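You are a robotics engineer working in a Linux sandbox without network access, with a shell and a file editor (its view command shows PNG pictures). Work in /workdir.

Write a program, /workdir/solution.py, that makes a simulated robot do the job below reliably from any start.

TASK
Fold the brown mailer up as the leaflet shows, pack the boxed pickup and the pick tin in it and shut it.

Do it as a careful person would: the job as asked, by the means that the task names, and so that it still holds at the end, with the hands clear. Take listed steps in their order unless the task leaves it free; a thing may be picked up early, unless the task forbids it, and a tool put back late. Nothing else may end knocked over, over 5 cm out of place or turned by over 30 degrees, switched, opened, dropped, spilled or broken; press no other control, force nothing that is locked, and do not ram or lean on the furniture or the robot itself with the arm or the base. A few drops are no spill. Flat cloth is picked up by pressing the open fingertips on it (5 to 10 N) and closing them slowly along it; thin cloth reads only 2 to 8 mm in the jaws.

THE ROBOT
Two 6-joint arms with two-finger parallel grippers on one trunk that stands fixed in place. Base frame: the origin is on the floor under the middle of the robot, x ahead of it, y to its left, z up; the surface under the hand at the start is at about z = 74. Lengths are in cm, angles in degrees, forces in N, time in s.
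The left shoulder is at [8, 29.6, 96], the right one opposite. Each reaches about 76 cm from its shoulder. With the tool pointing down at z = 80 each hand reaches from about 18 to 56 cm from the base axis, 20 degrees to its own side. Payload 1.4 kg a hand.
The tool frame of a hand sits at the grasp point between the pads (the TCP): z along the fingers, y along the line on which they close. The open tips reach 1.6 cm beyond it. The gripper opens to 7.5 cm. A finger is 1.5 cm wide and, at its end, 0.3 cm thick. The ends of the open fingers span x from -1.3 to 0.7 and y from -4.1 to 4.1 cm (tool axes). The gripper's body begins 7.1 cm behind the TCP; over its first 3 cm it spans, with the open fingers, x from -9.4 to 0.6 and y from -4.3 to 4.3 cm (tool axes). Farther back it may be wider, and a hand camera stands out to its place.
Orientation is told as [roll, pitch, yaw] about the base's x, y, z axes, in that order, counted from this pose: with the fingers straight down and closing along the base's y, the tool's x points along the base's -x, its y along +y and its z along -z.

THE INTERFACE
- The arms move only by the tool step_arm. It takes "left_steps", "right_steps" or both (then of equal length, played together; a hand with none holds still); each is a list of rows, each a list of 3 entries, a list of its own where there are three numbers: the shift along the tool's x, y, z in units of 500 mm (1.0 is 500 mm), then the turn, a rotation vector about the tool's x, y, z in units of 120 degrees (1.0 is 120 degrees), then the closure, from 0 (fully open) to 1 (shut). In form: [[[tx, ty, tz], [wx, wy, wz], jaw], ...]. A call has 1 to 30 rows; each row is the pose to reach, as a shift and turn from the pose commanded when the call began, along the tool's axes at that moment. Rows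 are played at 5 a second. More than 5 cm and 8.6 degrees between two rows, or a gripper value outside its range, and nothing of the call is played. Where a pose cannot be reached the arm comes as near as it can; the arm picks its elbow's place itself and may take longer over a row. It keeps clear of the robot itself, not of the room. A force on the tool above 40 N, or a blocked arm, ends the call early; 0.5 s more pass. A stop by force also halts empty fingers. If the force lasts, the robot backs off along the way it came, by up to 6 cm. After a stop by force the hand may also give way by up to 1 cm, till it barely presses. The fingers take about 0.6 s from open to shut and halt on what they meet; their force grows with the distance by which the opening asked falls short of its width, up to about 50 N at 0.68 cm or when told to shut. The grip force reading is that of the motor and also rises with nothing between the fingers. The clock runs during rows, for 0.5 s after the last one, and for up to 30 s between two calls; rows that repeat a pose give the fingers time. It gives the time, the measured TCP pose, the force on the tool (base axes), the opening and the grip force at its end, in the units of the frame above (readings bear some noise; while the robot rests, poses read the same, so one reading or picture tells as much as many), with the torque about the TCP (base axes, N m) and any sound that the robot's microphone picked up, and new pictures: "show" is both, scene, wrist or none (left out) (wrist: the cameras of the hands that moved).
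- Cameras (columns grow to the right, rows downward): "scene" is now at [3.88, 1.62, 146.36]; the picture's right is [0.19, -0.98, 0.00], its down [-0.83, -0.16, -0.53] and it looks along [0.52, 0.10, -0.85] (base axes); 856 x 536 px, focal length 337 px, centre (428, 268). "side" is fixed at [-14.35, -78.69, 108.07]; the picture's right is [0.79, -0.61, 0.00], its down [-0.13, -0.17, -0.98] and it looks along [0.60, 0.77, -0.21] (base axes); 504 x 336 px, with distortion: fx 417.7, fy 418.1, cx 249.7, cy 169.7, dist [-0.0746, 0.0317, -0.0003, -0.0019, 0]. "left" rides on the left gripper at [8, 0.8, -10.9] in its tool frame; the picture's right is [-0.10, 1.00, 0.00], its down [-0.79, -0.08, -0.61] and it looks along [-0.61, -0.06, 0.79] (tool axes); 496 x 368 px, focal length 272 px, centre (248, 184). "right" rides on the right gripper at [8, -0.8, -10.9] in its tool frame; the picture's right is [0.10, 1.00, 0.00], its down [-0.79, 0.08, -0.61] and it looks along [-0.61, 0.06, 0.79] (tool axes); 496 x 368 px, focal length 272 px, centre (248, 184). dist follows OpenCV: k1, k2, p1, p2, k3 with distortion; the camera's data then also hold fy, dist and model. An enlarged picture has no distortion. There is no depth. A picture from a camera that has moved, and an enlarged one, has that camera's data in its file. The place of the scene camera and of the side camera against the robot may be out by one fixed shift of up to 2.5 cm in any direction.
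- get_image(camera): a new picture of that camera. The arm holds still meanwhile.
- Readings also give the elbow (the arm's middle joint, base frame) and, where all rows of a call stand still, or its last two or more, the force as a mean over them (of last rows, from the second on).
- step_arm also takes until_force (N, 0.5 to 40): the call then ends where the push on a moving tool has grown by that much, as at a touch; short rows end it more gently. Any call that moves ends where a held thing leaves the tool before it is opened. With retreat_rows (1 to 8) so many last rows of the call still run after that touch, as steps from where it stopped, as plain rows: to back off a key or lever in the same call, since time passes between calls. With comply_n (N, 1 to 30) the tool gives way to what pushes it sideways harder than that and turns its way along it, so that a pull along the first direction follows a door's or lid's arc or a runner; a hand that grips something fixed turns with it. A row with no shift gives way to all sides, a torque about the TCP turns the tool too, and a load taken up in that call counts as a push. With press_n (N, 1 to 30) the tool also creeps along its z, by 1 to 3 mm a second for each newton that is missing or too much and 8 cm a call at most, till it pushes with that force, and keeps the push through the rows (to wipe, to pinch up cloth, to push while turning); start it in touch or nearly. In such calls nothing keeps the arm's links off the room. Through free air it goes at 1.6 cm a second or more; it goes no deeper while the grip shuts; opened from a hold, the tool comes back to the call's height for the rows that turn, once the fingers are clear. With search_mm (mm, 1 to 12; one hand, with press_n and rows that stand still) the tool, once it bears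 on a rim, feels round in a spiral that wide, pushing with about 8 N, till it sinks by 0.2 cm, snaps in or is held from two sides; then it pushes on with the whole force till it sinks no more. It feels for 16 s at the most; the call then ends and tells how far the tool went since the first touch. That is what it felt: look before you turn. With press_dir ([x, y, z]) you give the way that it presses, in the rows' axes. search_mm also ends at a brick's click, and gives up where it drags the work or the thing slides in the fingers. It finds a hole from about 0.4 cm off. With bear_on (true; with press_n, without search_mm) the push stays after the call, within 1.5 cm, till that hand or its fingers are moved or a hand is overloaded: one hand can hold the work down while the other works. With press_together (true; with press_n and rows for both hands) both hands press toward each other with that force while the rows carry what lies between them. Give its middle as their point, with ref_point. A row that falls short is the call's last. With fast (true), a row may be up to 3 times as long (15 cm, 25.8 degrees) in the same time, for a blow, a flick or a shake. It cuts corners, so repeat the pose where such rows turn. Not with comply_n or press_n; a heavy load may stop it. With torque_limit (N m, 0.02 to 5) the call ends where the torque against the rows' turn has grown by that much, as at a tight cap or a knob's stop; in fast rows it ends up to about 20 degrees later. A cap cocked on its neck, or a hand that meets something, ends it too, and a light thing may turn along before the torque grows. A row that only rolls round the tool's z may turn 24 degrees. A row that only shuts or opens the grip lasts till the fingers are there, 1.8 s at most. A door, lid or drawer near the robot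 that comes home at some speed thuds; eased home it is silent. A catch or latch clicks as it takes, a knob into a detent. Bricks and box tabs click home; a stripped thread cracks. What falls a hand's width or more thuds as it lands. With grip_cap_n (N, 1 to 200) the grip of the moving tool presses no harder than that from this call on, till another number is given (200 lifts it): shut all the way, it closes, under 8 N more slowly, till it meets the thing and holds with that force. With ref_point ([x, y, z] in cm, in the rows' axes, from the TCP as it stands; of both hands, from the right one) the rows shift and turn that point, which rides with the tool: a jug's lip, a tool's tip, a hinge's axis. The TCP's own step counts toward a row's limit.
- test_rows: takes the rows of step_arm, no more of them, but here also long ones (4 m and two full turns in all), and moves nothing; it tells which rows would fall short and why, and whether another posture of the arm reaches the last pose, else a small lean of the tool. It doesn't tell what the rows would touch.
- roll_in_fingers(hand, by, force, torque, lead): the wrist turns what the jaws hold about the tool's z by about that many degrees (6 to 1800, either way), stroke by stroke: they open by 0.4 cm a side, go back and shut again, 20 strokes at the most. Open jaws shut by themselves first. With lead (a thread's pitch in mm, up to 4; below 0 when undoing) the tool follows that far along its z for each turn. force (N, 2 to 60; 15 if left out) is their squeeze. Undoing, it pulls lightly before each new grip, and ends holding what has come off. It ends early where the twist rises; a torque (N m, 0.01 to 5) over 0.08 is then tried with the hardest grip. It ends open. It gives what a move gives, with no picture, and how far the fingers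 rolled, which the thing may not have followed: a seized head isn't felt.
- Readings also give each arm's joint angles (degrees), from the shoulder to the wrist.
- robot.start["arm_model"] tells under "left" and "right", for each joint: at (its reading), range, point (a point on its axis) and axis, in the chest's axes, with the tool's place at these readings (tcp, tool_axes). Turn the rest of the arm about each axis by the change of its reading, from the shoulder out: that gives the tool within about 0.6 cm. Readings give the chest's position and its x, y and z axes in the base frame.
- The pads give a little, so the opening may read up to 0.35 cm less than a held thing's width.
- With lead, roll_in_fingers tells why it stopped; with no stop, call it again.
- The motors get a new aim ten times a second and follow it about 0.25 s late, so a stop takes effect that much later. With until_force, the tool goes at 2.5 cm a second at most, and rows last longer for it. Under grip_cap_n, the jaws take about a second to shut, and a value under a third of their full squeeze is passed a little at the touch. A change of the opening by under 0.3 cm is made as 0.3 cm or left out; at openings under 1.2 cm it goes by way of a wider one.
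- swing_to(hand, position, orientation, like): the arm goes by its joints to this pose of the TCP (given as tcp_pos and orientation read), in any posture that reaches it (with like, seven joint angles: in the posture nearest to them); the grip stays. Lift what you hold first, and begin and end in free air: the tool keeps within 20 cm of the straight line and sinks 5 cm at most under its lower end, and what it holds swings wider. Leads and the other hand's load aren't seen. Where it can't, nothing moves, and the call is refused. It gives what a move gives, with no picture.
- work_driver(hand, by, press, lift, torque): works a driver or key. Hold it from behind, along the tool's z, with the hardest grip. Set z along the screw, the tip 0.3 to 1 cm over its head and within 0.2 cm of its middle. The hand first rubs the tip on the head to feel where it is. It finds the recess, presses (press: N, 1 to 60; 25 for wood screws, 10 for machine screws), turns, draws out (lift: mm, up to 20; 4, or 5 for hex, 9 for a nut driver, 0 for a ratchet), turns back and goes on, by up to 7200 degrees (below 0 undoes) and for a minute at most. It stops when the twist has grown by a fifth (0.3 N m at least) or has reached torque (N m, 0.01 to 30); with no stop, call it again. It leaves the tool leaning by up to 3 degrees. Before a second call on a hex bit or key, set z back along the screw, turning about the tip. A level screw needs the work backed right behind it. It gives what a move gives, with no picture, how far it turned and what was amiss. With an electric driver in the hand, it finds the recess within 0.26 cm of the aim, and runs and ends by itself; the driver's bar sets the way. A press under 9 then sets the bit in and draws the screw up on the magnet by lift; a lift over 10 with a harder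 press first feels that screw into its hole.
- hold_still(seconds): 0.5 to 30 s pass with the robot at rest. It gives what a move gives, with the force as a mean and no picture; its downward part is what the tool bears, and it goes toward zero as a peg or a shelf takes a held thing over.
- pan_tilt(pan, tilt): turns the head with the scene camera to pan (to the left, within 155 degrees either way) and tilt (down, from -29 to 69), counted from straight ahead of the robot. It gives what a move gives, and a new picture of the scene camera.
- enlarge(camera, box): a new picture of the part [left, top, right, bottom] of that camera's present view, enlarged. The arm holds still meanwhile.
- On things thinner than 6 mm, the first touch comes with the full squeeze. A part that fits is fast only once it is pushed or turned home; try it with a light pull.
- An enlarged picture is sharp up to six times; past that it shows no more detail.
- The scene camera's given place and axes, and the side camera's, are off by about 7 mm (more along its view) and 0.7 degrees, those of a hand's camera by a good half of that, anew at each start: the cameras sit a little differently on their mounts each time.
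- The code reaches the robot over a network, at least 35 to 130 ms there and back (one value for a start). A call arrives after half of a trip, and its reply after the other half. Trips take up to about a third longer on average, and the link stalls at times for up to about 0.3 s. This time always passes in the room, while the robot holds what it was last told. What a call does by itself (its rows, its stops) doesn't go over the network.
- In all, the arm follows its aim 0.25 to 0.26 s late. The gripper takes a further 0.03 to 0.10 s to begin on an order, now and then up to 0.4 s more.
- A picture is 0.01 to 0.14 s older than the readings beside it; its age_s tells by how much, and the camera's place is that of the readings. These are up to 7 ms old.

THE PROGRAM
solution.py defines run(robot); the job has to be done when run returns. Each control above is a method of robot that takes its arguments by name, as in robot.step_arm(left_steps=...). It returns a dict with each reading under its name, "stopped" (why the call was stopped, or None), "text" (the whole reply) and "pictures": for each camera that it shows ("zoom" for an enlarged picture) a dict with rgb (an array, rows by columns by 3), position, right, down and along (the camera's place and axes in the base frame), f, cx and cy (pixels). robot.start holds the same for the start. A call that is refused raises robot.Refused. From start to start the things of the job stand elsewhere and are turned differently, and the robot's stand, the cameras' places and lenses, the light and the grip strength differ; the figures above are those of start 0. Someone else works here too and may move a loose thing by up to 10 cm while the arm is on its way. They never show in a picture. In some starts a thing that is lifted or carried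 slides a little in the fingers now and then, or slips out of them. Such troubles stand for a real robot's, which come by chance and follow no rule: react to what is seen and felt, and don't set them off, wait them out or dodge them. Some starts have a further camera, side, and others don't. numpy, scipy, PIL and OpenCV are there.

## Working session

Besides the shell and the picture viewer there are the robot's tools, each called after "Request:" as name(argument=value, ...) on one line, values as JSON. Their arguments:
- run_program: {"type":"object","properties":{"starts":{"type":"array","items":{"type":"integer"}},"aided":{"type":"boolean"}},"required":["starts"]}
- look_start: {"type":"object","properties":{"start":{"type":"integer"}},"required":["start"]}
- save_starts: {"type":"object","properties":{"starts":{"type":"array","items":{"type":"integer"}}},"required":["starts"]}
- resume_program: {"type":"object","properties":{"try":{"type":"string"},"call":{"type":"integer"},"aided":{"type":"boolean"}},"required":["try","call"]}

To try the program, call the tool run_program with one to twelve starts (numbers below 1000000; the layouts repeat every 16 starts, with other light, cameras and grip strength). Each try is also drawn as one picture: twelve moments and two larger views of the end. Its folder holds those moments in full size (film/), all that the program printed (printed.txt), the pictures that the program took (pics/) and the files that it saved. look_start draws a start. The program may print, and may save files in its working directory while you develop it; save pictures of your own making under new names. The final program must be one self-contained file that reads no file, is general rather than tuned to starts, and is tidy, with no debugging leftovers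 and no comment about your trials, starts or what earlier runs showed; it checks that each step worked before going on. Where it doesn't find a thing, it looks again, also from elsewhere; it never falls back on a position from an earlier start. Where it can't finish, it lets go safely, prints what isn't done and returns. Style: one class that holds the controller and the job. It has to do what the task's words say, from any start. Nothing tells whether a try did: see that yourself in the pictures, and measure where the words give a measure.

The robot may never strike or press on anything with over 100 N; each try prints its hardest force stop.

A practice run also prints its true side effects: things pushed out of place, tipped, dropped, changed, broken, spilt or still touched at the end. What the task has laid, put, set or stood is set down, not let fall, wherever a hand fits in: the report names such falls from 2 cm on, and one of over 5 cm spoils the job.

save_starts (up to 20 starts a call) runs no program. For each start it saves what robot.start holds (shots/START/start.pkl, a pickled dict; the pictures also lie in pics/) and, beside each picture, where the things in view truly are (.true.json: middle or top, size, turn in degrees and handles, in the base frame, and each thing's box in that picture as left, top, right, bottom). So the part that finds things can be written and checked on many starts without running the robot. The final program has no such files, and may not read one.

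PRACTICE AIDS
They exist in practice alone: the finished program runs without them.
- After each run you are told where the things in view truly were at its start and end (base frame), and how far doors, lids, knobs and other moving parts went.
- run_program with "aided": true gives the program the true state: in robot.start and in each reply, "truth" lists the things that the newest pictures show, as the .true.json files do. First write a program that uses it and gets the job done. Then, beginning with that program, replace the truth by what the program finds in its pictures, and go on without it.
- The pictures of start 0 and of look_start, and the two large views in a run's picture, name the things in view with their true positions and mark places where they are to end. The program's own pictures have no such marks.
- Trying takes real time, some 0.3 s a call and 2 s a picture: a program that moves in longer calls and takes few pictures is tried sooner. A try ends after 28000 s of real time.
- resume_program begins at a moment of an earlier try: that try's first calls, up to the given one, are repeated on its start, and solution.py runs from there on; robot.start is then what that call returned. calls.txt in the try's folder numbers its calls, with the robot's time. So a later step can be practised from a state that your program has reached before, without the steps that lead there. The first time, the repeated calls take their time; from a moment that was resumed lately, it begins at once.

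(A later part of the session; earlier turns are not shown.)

```bash
cd /workdir; dev/l 3
```

```text
== runs/069_start12
plan 1 [31.  0.] [38.  0.]
  STOP 47 slide_blank:906 stopped in row 4 (left hand): the force on the tool passed its limit a
  upset stopped in row 4 (left hand): the force on the tool passed its limit at 59 N (the readings are from after the stop); the commanded pose is now the measured one w 0.0 0.05
slide_blank 53 (29.0 3.4 -85)   
  STOP 56 slide_blank:906 stopped in row 5 (left hand): the force on the tool passed its limit a
  upset stopped in row 5 (left hand): the force on the tool passed its limit at 44 N (the readings are from after the stop); the commanded pose is now the measured one w 0.0 0.0
slide_blank 62 (30.3 0.9 -87)   
  pried Rw 6/7
raise_backR 125 (30.0 1.5 -86)    front=23 back=82 lid=4 Rw=15
  STOP 128 slide_blank:906 stopped in row 5 (left hand): the force on the tool passed its limit a
  upset stopped in row 5 (left hand): the force on the tool passed its limit at 44 N (the readings are from after the stop); the commanded pose is now the measured one w 0.0 0.0
slide_blank 136 (30.4 1.3 -86)   
  STOP 139 slide_blank:906 stopped in row 4 (left hand): the force on the tool passed its limit a
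  upset stopped in row 4 (left hand): the force on the tool passed its limit at 44 N (the readings are from after the stop); the commanded pose is now the measured one w 0.0 0.0
slide_blank 147 (30.5 1.3 -85)   
NOT DONE the mailer is not in reach
  upset the mailer is not in reach w 7.5 7.5
== runs/069_start13
plan 1 [32.5  0. ] [38.  0.]
slide_blank 72 (31.6 0.1 -91)   
  pried Rw 9/10
raise_backR 135 (30.6 1.3 -91)    front=19 back=81 lid=5 Rw=13
slide_blank 147 (38.3 -0.4 -90)    back=76
raise_frontR 160 (38.9 -0.2 -88)    front=78
fold_earsR 177 (38.8 -0.2 -88)    front=70 back=61 Rfe=92 Rbe=86
fold_earsL 194 (38.8 -0.2 -88)    Lfe=93 Lbe=86
  pried Ri 15/13
  STOP 216 fold_side:1131 stopped in row 5 (right hand): the held thing left the tool; the comma
  STOP 231 press_tabs:1035 stopped in row 2 (right hand): the force on the tool passed its limit 
  upset stopped in row 2 (right hand): the force on the tool passed its limit at 49 N (the readings are from after the stop); the commanded pose is now the measured one w 1.28 3.52
fold_sideR 240 (36.4 -4.0 -80) err -2.4 0.7 -5.7 fit [0. 0. 0.] TILT front=84/79! back=-6 tuck=84 Rfe=92/88! Rbe=66/84! Rw=22/12! Ro=102/50! Rt=90/38! Ri=90/71! Lbe=89/84! Lw=5 Lo=117/0! Lt=-3/1!
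IK 242 left slack -96 [-22.  94.  94. 225.  18. -22.]
  SHORT 243 square_wall:1020 left hand ou(row 6: joint 4 at its end (1 is at the shoulder); short by 0.6 cm and 2.0 degrees)
  upset a pose is out of reach w 0.0 5.7
IK 244 left slack -32 [-20.  65.  65. 199.   3.  22.]
  SHORT 245 withdraw:1323 left hand ou(row 3: joint 4 at its end (1 is at the shoulder); short by 1.1 cm and 0.0 degrees)
IK 245 left slack -1 [-20.  49.  96. 199.   3.  21.]
fold_sideL 249 (38.5 -3.7 -79) err -4.2 -1.3 1.1 fit [0.2 0.  0. ] TILT front=84/79! tuck=79 Rfe=92/88! Rbe=65/84! Ro=101/50! Rt=90/38! Ri=90/70! Lbe=89/84! Lo=117/0! Lt=-3/1!
IK 251 left slack -73 [-21.  94.  94. 222.  22. -28.]
  SHORT 252 square_wall:1020 left hand ou(row 7: joint 4 at its end (1 is at the shoulder); short by 0.9 cm and 4.0 degrees)
  upset a pose is out of reach w 0.0 5.38
IK 253 left slack -28 [-22.  62.  71. 201.   7.  11.]
  SHORT 254 withdraw:1323 left hand ou(row 3: joint 4 at its end (1 is at the shoulder); short by 1.2 cm and 0.0 degrees)
IK 254 left slack -1 [-23.  49.  98. 201.   7.  10.]
fold_sideL 258 (38.6 -3.7 -78) err -4.4 -1.0 -0.3 fit [0.3 0.  0. ] TILT front=84/79! Rfe=92/88! Rbe=65/84! Ro=100/50! Rt=91/38! Ri=91/70! Lbe=89/84! Lo=117/0! Lt=-3/1!
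NOT DONE the left side is not locked
  upset the left side is not locked w 7.46 7.49
== runs/069_start4
plan 1 [32.5  0. ] [38.  0.]
  miss [ -2.5   6.  -24. ]
slide_blank 53 (37.2 -2.2 -173) err -9.5 -5.6 44.4 fit [0. 0. 0.] 
  glance 55 err -9.5 -5.6 44.4
  STOP 56 slide_blank:906 stopped in row 5 (right hand): the force on the tool passed its limit 
  upset stopped in row 5 (right hand): the force on the tool passed its limit at 50 N (the readings are from after the stop); the commanded pose is now the measured one w 0.99 0.0
slide_blank 62 (37.3 -0.7 -175) err -5.0 -7.2 112.3 fit [0. 0. 0.] 
  glance 64 err -5.0 -7.2 112.3
slide_blank 77 (43.0 3.4 161) err -6.2 -5.3 108.4 fit [0. 0. 0.] 
  glance 79 err -6.2 -5.3 108.4
slide_blank 92 (41.1 4.4 163) err -5.9 -5.5 107.6 fit [0. 0. 0.] 
  MOVED 94 glance:1490 err -5.9 -5.5 107.6
  upset the mailer has moved w 0.0 0.0
slide_blank 100 (41.1 4.4 163) err -3.8 -4.4 119.9 fit [0. 0. 0.] 
  MOVED 102 glance:1490 err -3.8 -4.4 119.9
  upset the mailer has moved w 0.0 0.0
slide_blank 108 (41.1 4.4 163) err -3.7 -4.3 120.2 fit [0. 0. 0.] 
  MOVED 110 glance:1490 err -3.7 -4.3 120.2
  upset the mailer has moved w 0.0 0.0
slide_blank 116 (41.1 4.4 163) err -3.6 -4.2 120.5 fit [0. 0. 0.] 
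  MOVED 118 glance:1490 err -3.6 -4.2 120.5
  upset the mailer has moved w 0.0 0.0
slide_blank 124 (41.1 4.4 163) err -3.5 -4.1 117.8 fit [0. 0. 0.] 
  MOVED 126 glance:1490 err -3.5 -4.1 117.8
  upset the mailer has moved w 0.0 0.0
slide_blank 132 (41.1 4.4 163) err -3.4 -4.0 118.1 fit [0. 0. 0.] 
  MOVED 134 glance:1490 err -3.4 -4.0 118.1
  upset the mailer has moved w 0.0 0.0
slide_blank 140 (41.1 4.4 164) err -3.3 -3.9 117.4 fit [0. 0. 0.] 
NOT DONE the mailer is not in reach
  upset the mailer is not in reach w 7.51 7.51
```

```bash
cd /workdir; ls; wc -l src/* dev/*.py | tail -80
```

```text
__pycache__
dev
pics
runs
shots
solution.py
src
start0
   170 src/20_fit.py
    92 src/25_find.py
    97 src/27_look.py
   123 src/30_setup.py
   227 src/40_fold.py
    89 src/50_pack.py
    81 src/60_close.py
    58 src/70_job.py
    11 src/90_run.py
    19 dev/a1.py
    40 dev/calfit.py
    31 dev/calfit2.py
    17 dev/e1.py
    14 dev/e10.py
    19 dev/e11.py
    23 dev/e12.py
    17 dev/e13.py
    22 dev/e14.py
    24 dev/e15.py
     9 dev/e16.py
    27 dev/e17.py
     8 dev/e18.py
    41 dev/e19.py
    22 dev/e2.py
    14 dev/e20.py
    12 dev/e21.py
    26 dev/e22.py
    13 dev/e23.py
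    14 dev/e24.py
    17 dev/e25.py
    16 dev/e26.py
     8 dev/e27.py
     9 dev/e28.py
    14 dev/e29.py
    26 dev/e3.py
    21 dev/e30.py
    17 dev/e31.py
    29 dev/e32.py
    25 dev/e33.py
    14 dev/e34.py
     7 dev/e35.py
    24 dev/e36.py
     7 dev/e37.py
    19 dev/e4.py
    15 dev/e5.py
    14 dev/e6.py
    20 dev/e7.py
    28 dev/e8.py
    11 dev/e9.py
    46 dev/fake.py
    77 dev/flatfit.py
     1 dev/full.py
    15 dev/g1.py
    11 dev/g10.py
    16 dev/g2.py
    12 dev/g3.py
     7 dev/g4.py
     9 dev/g5.py
     7 dev/g6.py
    16 dev/g7.py
    13 dev/g8.py
    11 dev/g9.py
    72 dev/geo.py
    83 dev/harness.py
    69 dev/job.py
    18 dev/k1.py
    84 dev/lib0.py
    13 dev/mont.py
    21 dev/rec.py
     6 dev/recs.py
    19 dev/s1.py
    14 dev/s2.py
     3 dev/sub.py
    20 dev/t1.py
     5 dev/tail.py
    21 dev/tips.py
    17 dev/top.py
    14 dev/tops.py
    18 dev/util.py
  2872 total
```

```bash
cd /workdir; cat src/00_head.py src/10_motion.py
```

```text
"""Fold the brown mailer, pack the boxed pickup and the pick tin in it, and shut it.

Lengths are in cm and angles in degrees. The mailer's frame has its origin on the table under the
middle of the floor panel, X to the right, Y toward the lid and Z up.
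"""
import re
from collections import namedtuple

import cv2
import numpy as np
from scipy.optimize import least_squares
from scipy.spatial.transform import Rotation

RIGHT, LEFT = 1, -1
NAME = {RIGHT: 'right', LEFT: 'left'}
TABLE = 74.0
UP = np.array([0.0, 0.0, 1.0])
FINGERS_DOWN = np.diag([-1.0, 1.0, -1.0])
TIP = np.array([0.1, 0.0, 1.6])
CAMERA = np.array([8.0, 0.0, -12.5])  # from the fingertips
WRIST = np.array([-4.3, 0.0, -19.0])
DECK_EDGE = 18.5  # the nearest that a hand's camera may come, for the robot's own body
OPEN = 7.5
CELL = 0.5
MAP = np.stack(np.meshgrid(np.arange(0, 95, CELL), np.arange(-75, 75, CELL), TABLE, indexing='ij'), -1)[:, :, 0]
CARD = 0.3
EAR_IN = 75
K = [1, 0.6, 0.06, 0.4, 1.0]
HINGE = np.array([0.0, 5.64, 7.05])  # the lid's, when the walls stand

# Stages of rolling a side: the outer wall's angle, the fold over it, where the fingertip bears on
# the inner wall, the hand's lean and its opening.
ROLL = ((6, 25, 5, 52, 0), (15, 37, 5.3, 55, 0), (30, 42, 5.5, 60, 2), (45, 48, 5.5, 62, 5), (60, 55, 5.5, 62, 7.5),
        (75, 62, 5.5, 58, 7.5), (86, 72, 5.3, 50, 7.5), (84, 84, 5, 42, 7.5), (80, 90, 4.6, 38, 7.5),
        (82, 100, 4.5, 33, 7.5), (83, 112, 4.4, 28, 7.5), (84, 124, 4.3, 20, 6.5), (86, 136, 4.2, 12, 5),
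        (88, 150, 4, 5, 3.6))

# Where the hands look at the flat blank from: the fingertips' place (ahead, aside, up) and grip()'s angles.
SIGHTS = (((2, 17, 12), 90, 0, 0), ((2, 15, 11), 90, 20, 45), ((-2, 15, 11), 130, 35, 0), ((-5, 14, 12), 175, 30, 0),
          ((6, 16, 9), 90, 15, 10), ((0, 14, 13), 90, 50, 10), ((-2, 15, 12), 170, 25, -40))
WIDE = (40, 40, 25, 15, 8, 4, 3, 3)  # how many pixels away a fit seeks edges, round by round

# Each hand's item: its name, its size (a round one has no length), the height of the fingertips on it,
# how much nearer than its middle they take it, and where they put it in the mailer.
Item = namedtuple('Item', 'name length width height grip_height nearer berth')
ITEM = {RIGHT: Item('pick tin', 0, 5.4, 1.7, 0.55, 0, (3.2, -0.1)),
        LEFT: Item('boxed pickup', 9, 5, 2.7, 1.2, 0.5, (-3.2, -0.2))}

# A waypoint of the fingertips: speed is in cm a row, force is what they are to push with there.
Way = namedtuple('Way', 'point axes gap speed force', defaults=(0.0, 3.0, (0, 0, 0)))


def vec(*values):
    return np.array(values, float)


def unit(v):
    return v / (np.linalg.norm(v, axis=-1, keepdims=True) + 1e-12)


def turn(v):
    return cv2.Rodrigues(np.radians(np.asarray(v, float)))[0]


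def turn_of(matrix):
    return np.degrees(Rotation.from_matrix(matrix).as_rotvec())


def sin(a):
    return np.sin(np.radians(a))


def cos(a):
    return np.cos(np.radians(a))


def atan2(y, x):
    return np.degrees(np.arctan2(y, x))


def wrap(a):
    return (a + 180) % 360 - 180


def tool(fin=90, back=0, side=0):
    """Fingers down with their broad part toward the heading fin; the wrist then leans away from
    that heading by back, and to the right of it by side."""
    return turn([0, 0, fin]) @ turn([side, 0, 0]) @ turn([0, -back, 0]) @ FINGERS_DOWN


def grip(hand, fin=90, back=0, side=0):
    """tool() as told for the right hand, mirrored for the left one."""
    return tool(fin, back, side) if hand == RIGHT else tool(180 - fin, back, -side)


SQUARE = turn([0, 0, -90])  # the mailer's axes when its lid points away from the robot

# The arm: base turn, upper arm, forearm and wrist link (from the vertical), wrist swing and roll.
UPPER_ARM, FOREARM, WRIST_LINK = 26.4, 25.23, 7.38
WRIST_TO_TCP = vec(4.34, 0, 16.67)
STIFFNESS = vec(250, 300, 220, 15, 14, 9)  # N m a radian
JOINT_STEPS = np.eye(6) + np.pad(np.triu(np.ones((3, 3)), 1), (1, 2))  # how each motor changes those angles


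def shoulder(hand):
    return vec(6, -30 * hand, 96)


def joints_of(hand, position, axes):
    """The joint angles for a TCP pose, and how many degrees they keep from the nearest limit."""
    wrist = position - axes @ WRIST_TO_TCP - shoulder(hand)
    heading = atan2(wrist[1], wrist[0])
    local = turn([0, 0, -heading]) @ axes
    link = atan2(local[0, 2], local[2, 2]) % 360
    swing = -np.degrees(np.arcsin(np.clip(local[1, 2], -1, 1)))
    roll = atan2(local[1, 0], local[1, 1])
    out = np.hypot(wrist[0], wrist[1]) - 2 - WRIST_LINK * sin(link)
    up = wrist[2] - WRIST_LINK * cos(link)
    bend = (out ** 2 + up ** 2 - UPPER_ARM ** 2 - FOREARM ** 2) / (2 * UPPER_ARM * FOREARM)
    elbow = np.degrees(np.arccos(np.clip(bend, -1, 1)))
    upper = atan2(out, up) - atan2(FOREARM * sin(elbow), UPPER_ARM + FOREARM * cos(elbow))
    slack = min(elbow - 12 - 100 * max(bend - 1, 0), 161 - elbow, 88 - abs(link - upper - elbow - 13.75),
                88 - abs(swing), 118 - abs(roll), upper + 88)
    return vec(heading, upper, upper + elbow, link, swing, roll), slack


def pose_of(hand, q):
    out = 2 + UPPER_ARM * sin(q[1]) + FOREARM * sin(q[2]) + WRIST_LINK * sin(q[3])
    up = UPPER_ARM * cos(q[1]) + FOREARM * cos(q[2]) + WRIST_LINK * cos(q[3])
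    axes = turn([0, 0, q[0]]) @ turn([0, q[3], 0]) @ turn([q[4], 0, 0]) @ turn([0, 0, q[5]])
    return shoulder(hand) + vec(out * cos(q[0]), out * sin(q[0]), up) + axes @ WRIST_TO_TCP, axes


def turned_by(hand, position, axes, change):
    """A TCP pose after the motors have turned by change."""
    q, _ = joints_of(hand, position, axes)
    before, after = pose_of(hand, q), pose_of(hand, q + change @ JOINT_STEPS)
    return position + after[0] - before[0], after[1] @ before[1].T @ axes


def pushing(hand, position, axes, force):
    """The command that makes the soft joints push with force when the hand is held at this pose."""
    if not np.any(force):
        return position, axes
    nudged = [turned_by(hand, position, axes, step) for step in np.degrees(1e-4) * np.eye(6)]
    torques = np.array([p - position + (a - axes) @ TIP for p, a in nudged]) / 1e-4 @ force / 100
    return turned_by(hand, position, axes, np.degrees(torques / STIFFNESS))


def room(hand, points, axes):
    """The least margin, in degrees of a joint, that an arm keeps with its fingertips at these points."""
    behind = min(-5, (axes @ CAMERA)[0], (axes @ WRIST)[0] - 2)
    return min(min(joints_of(hand, point - axes @ TIP, axes)[1], 5 * (point[0] + behind - DECK_EDGE)) for point in points)


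def easiest(hand, points, options):
    """The first of these tool axes that leaves the arm room at all points, or else the roomiest."""
    return max(options, key=lambda axes: min(room(hand, points, axes), 15))


def clearance(axes, gap):
    """How far the lowest corner of the fingertips lies below their middle."""
    return 0.6 * abs(axes[2, 0]) + (gap / 2 + 0.3) * abs(axes[2, 1])


def blank_panels():
    """The flat blank: for each panel its parent, a point of its crease, the way that it extends
    from there, and its convex outline, which begins and ends on the crease."""
    def both_halves(points):
        return points + [(-x, y) for x, y in reversed(points)]

    panels = {
        'floor': (None, (0, 0), (0, 1), both_halves([(9.33, -5.64), (9.33, 5.64)])),
        'front': ('floor', (0, -5.64), (0, -1), both_halves([(9, -5.64), (9, -12.45)])),
        'back': ('floor', (0, 5.64), (0, 1), both_halves([(9, 5.64), (9, 12.54)])),
        'lid': ('back', (0, 12.54), (0, 1), both_halves([(8.2, 12.54), (8.2, 23.53)])),
        'tuck': ('lid', (0, 23.53), (0, 1), both_halves(
            [(7.7, 23.53), (7.7, 27.65), (7.5, 28.5), (7.1, 29.1), (6.5, 29.5), (5.7, 29.65)]))}
    ear = [(9, 5.8), (14.05, 5.8), (14.05, 10.7), (11.6, 12.03), (9, 12.24)]
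    wing = [(8.2, 12.7), (10.2, 13.3), (11.4, 14.1), (12.2, 14.9), (14.05, 17.3), (14.05, 20.6), (8.2, 22.8)]
    for s in (RIGHT, LEFT):
        for name, parent, outline in (
                ('front ear', 'front', [(x, -y) for x, y in ear]),
                ('back ear', 'back', ear),
                ('wing', 'lid', wing),
                ('outer', 'floor', [(9.33, -5.72), (16.23, -5.72), (16.23, 5.72), (9.33, 5.72)]),
                ('top', ('outer', s), [(16.23, -5.28), (16.92, -5.28), (16.92, 5.28), (16.23, 5.28)]),
                ('inner', ('top', s), [(16.92, -5.28), (23.58, -5.02), (23.58, 5.02), (16.92, 5.28)])):
            panels[name, s] = (parent, (s * outline[0][0], 0), (s, 0), [(s * x, y) for x, y in outline])
    return panels


def outline_samples(panels, step=0.45):
    """Points along the panels' edges: the panel, the point and the edge's outward normal."""
    owners, points, normals = [], [], []
    for index, (name, (_, _, _, outline)) in enumerate(panels.items()):
        corners = np.array(outline, float)
        for a, b in zip(corners, np.roll(corners, -1, 0)):
            normal = unit(vec(b[1] - a[1], a[0] - b[0]))
            normal *= np.sign(normal @ (a - corners.mean(0)))
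            count = max(1, int(np.linalg.norm(b - a) / step))
            for share in (np.arange(count) + 0.5) / count:
                x, y = a + (b - a) * share
                on_notch = y < -12.4 and abs(x) < 1.3
                on_tab = abs(x) > 23.5 and 1.8 < abs(y) < 4.1
                if not (on_notch or on_tab):
                    owners.append(index)
                    points.append((x, y, 0))
                    normals.append((*normal, 0))
    return np.array(owners), np.array(points), np.array(normals)


PANELS = blank_panels()
MIDDLE = vec(0, 4.6, 0)  # of the smallest circle round the flat blank
INDEX = {name: i for i, name in enumerate(PANELS)}
PARENT = [INDEX.get(panel[0]) for panel in PANELS.values()]
CREASE = np.array([(*panel[1], 0) for panel in PANELS.values()], float)
CREASE_AXIS = np.cross([(*panel[2], 0) for panel in PANELS.values()], UP)
OUTLINE = [np.array([(x, y, 0) for x, y in panel[3]], float) for panel in PANELS.values()]
EDGE_OWNER, EDGE_POINT, EDGE_NORMAL = outline_samples(PANELS)
CARRIED_BY = np.eye(len(PANELS), dtype=bool)
for _child, _parent in enumerate(PARENT[1:], 1):
    CARRIED_BY[_child] |= CARRIED_BY[_parent]


def shape_of(blank):
    """Each panel's rotation and shift from flat coordinates, for blank = (x, y, yaw, creases...)."""
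    turns, shifts = [turn([0, 0, blank[2]])], [vec(blank[0], blank[1], TABLE + CARD / 2)]
    for i, parent in enumerate(PARENT[1:], 1):
        turns.append(turns[parent] @ turn(CREASE_AXIS[i] * blank[2 + i]))
        shifts.append(shifts[parent] + (turns[parent] - turns[i]) @ CREASE[i])
    return np.array(turns), np.array(shifts)


def panel_hits(shape, eye, points):
    """For rays from eye through points: the nearest panel met, and where (1 is at the point)."""
    nearest, panel = np.full(len(points), np.inf), np.full(len(points), -1)
    for i, (axes, shift) in enumerate(zip(*shape)):
        start, rays = (eye - shift) @ axes, (points - eye) @ axes
        reach = -start[2] / np.where(np.abs(rays[:, 2]) < 1e-9, 1e-9, rays[:, 2])
        hit = start[:2] + reach[:, None] * rays[:, :2]
        corners = OUTLINE[i][:, :2]
        along = np.roll(corners, -1, 0) - corners
        cross = along[:, 0] * (hit[:, 1:] - corners[:, 1]) - along[:, 1] * (hit[:, :1] - corners[:, 0])
        better = ((cross > 0).all(1) | (cross < 0).all(1)) & (reach > 0) & (reach < nearest)
        nearest[better], panel[better] = reach[better], i
    return panel, nearest


def project(view, points):
    local = (np.asarray(points, float) - view['eye']) @ view['axes']
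    return view['centre'] + view['f'] * local[..., :2] / np.maximum(local[..., 2:], 0.1)


def unproject(view, pixels, height):
    """Where the rays through pixels meet the level that lies height over the table."""
    flat = (np.asarray(pixels, float) - view['centre']) / view['f']
    rays = np.concatenate([flat, np.ones_like(flat[..., :1])], -1) @ view['axes'].T
    return view['eye'] + rays * (TABLE + height - view['eye'][2]) / np.minimum(rays[..., 2:], -1e-3)


def cells_of(points):
    """Base coordinates as pixels of the map."""
    return (np.asarray(points)[..., 1::-1] - MAP[0, 0, 1::-1]) / CELL + 0.5


def filled(outlines, size=MAP.shape[:2]):
    """A mask of the convex hulls of these groups of pixels."""
    mask = np.zeros(size, np.uint8)
    for pixels in outlines:
        cv2.fillConvexPoly(mask, cv2.convexHull(np.round(8 * np.clip(pixels - 0.5, -4e3, 4e3)).astype(np.int32)), 1, shift=3)
    return mask > 0


def distance_to(mask):
    """How far each cell of the map lies from a mask; inside it, below zero."""
    outside, inside = (cv2.distanceTransform(m.astype(np.uint8), cv2.DIST_L2, 5) for m in (~mask, mask))
    return np.clip((outside - inside) * CELL, -99, 99)


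def patches(mask):
    """The pixels of each connected part of a mask, the largest first."""
    count, labels, stats, _ = cv2.connectedComponentsWithStats(mask.astype(np.uint8))
    return [np.argwhere(labels == i)[:, ::-1] + 0.5 for i in 1 + np.argsort(-stats[1:count, cv2.CC_STAT_AREA])[:20]]


def sample(image, pixels):
    pixels = np.clip(pixels - 0.5, -9, 9999).astype(np.float32)
    return cv2.remap(image, pixels[..., 0], pixels[..., 1], cv2.INTER_LINEAR,
                     borderMode=cv2.BORDER_CONSTANT, borderValue=(np.nan,) * 4)


# The estimate: each arm's errors (joint zeros, their slopes, its stand, its camera's mount), the
# scene camera's error, and the blank's place and crease angles.
ARM_SPREAD = np.r_[0.7, 1.5, 1.5, 4, 2.5, 3.5, [0.4] * 6, 0.9, 0.9, 0.9, 0.6, 0.8, 0.5, [0.5] * 3, [0.45] * 3]
ARM = {RIGHT: slice(0, 24), LEFT: slice(24, 48)}
SCENE = slice(48, 54)
BLANK = slice(54, 56 + len(PANELS))
PLACE = np.arange(54, 57)
WORK_MIDDLE = vec(36, 0, 80)


def true_pose(hand, position, axes, errors):
    """Where a hand truly is when it reads this pose: its joints' zeros are off and its wrist sags."""
    q, _ = joints_of(hand, position, axes)
    middle = vec(45 * hand, 45, 140, 170, 0, 0)
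    change = errors[:6] + errors[6:12] * np.radians(q - middle)
    change[3] += 0.5 * sin(q[3])
    change[4] += 0.3 * sin(q[4]) * cos(q[3])
    position, axes = turned_by(hand, position, axes, change)
    stand = turn(errors[15:18])
    return WORK_MIDDLE + stand @ (position - WORK_MIDDLE) + errors[12:15], stand @ axes


class Upset(Exception):
    """A step has gone wrong; a fresh look and another try may mend it."""


class Unfinished(Exception):
    """The job can't be finished; it carries what isn't done."""


class MailerJob:
    """The controller and the job."""

    def __init__(self, robot):
        self.robot = robot
        self.reading = dict(robot.start)
        self.command = {hand: self.read_pose(hand) for hand in NAME}
        self.gap = {hand: self.reading[NAME[hand] + '_width'] for hand in NAME}
        spread = np.r_[ARM_SPREAD, ARM_SPREAD, [1.5] * 3, [0.7] * 3, 5, 5, 10, [0.2] * (len(PANELS) - 1)]
        self.state, self.doubt = np.zeros(len(spread)), np.diag(spread ** 2)
        self.scene = robot.start['pictures']['scene']
        self.carrying = False
        self.clicks = 0
        self.support = self.clearing = None
        self.unsure = set()

    # ------------------------------------------------------------------ moving

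    def call(self, control, **arguments):
        reply = getattr(self.robot, control)(**arguments)
        self.reading.update(reply)
        self.clicks += ' '.join(re.findall('heard:.*', reply['text'])).count('click')
        return reply

    def read_pose(self, hand):
        angles = self.reading[NAME[hand] + '_orientation']
        axes = Rotation.from_euler('xyz', angles, degrees=True).as_matrix() @ FINGERS_DOWN
        return vec(*self.reading[NAME[hand] + '_tcp_pos']), axes

    def width(self, hand):
        return self.reading[NAME[hand] + '_width']

    def frame(self):
        x, y, yaw = self.state[BLANK][:3]
        return vec(x, y, TABLE), turn([0, 0, yaw])

    def true_tip(self, hand):
        position, axes = true_pose(hand, *self.read_pose(hand), self.state[ARM[hand]])
        return position + axes @ TIP

    def tip(self, hand):
        """The point between a hand's fingertips and the tool's axes, in the mailer's frame."""
        position, axes = true_pose(hand, *self.read_pose(hand), self.state[ARM[hand]])
        origin, frame = self.frame()
        return (position + axes @ TIP - origin) @ frame, frame.T @ axes

    def at(self, point, axes, gap=0.0, speed=3.0, force=(0, 0, 0)):
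        """A waypoint that is told in the mailer's frame."""
        origin, frame = self.frame()
        return Way(origin + frame @ point, frame @ axes, gap, speed, frame @ force)

    def aim(self, hand, point, axes):
        """The pose to command so that the fingertips truly come to point."""
        wanted = point - axes @ TIP
        position, turned = wanted, axes
        for _ in range(4):
            got, got_axes = true_pose(hand, position, turned, self.state[ARM[hand]])
            position, turned = position + wanted - got, axes @ got_axes.T @ turned
        return position, turned

    @staticmethod
    def rows_between(start, end, speed):
        """Evenly spaced rows of (position, axes, gap) that take the fingertips along a straight line."""
        tips = [position + axes @ TIP for position, axes, _ in (start, end)]
        twist = turn_of(start[1].T @ end[1])
        count = int(max(np.linalg.norm(tips[1] - tips[0]) / speed, np.linalg.norm(twist) / min(8, 3 + 2 * speed))) + 1
        rows = []
        for share in np.arange(1, count + 1) / count:
            axes = start[1] @ turn(twist * share)
            rows.append((tips[0] + (tips[1] - tips[0]) * share - axes @ TIP, axes, start[2] + (end[2] - start[2]) * share))
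        return rows

    def rows_to(self, hand, waypoints):
        rows = [(*self.command[hand], self.gap[hand])]
        for point, axes, gap, speed, force in waypoints:
            rows += self.rows_between(rows[-1], (*pushing(hand, *self.aim(hand, point, axes), force), gap), speed)
        return rows[1:]

    def move(self, paths, **options):
        """Play each hand's waypoints, both hands at once. Card that slips from between the fingers
        is no reason to stop."""
        rows = {hand: self.rows_to(hand, waypoints) for hand, waypoints in paths.items()}
        while rows:
            count = min(30, max(map(len, rows.values())))
            parts = {hand: (path + path[-1:] * count)[:count] for hand, path in rows.items()}
            steps = {NAME[hand] + '_steps': [
                [((position - self.command[hand][0]) @ self.command[hand][1] / 50).tolist(),
                 (turn_of(self.command[hand][1].T @ axes) / 120).tolist(), float(np.clip(1 - gap / OPEN, 0, 1))]
                for position, axes, gap in part] for hand, part in parts.items()}
            reply = self.call('step_arm', **steps, **options)
            stop = reply['stopped'] or ''
            if stop:
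                count = int((re.findall(r'row (\d+)', stop) or [count])[0])
            for hand, part in parts.items():
                self.command[hand], self.gap[hand] = part[count - 1][:2], part[count - 1][2]
            rows = {hand: path[count:] for hand, path in rows.items() if path[count:]}
            if 'held thing' in stop and not self.carrying:
                rows = {hand: self.rows_between((*self.read_pose(hand), self.gap[hand]), (*self.command[hand], self.gap[hand]), 2)
                        + rows.get(hand, []) for hand in NAME}
                self.command = {hand: self.read_pose(hand) for hand in NAME}
            elif stop or 'out of reach' in reply['text']:
                self.command.update({hand: self.read_pose(hand) for hand in (NAME if stop else parts)})
                raise Upset(stop or 'a pose is out of reach')

    def go(self, hand, *waypoints, **options):
        self.move({hand: waypoints}, **options)

    def wait(self, seconds):
        while seconds > 0:
            self.call('hold_still', seconds=float(np.clip(seconds, 0.5, 30)))
            seconds -= 30
```

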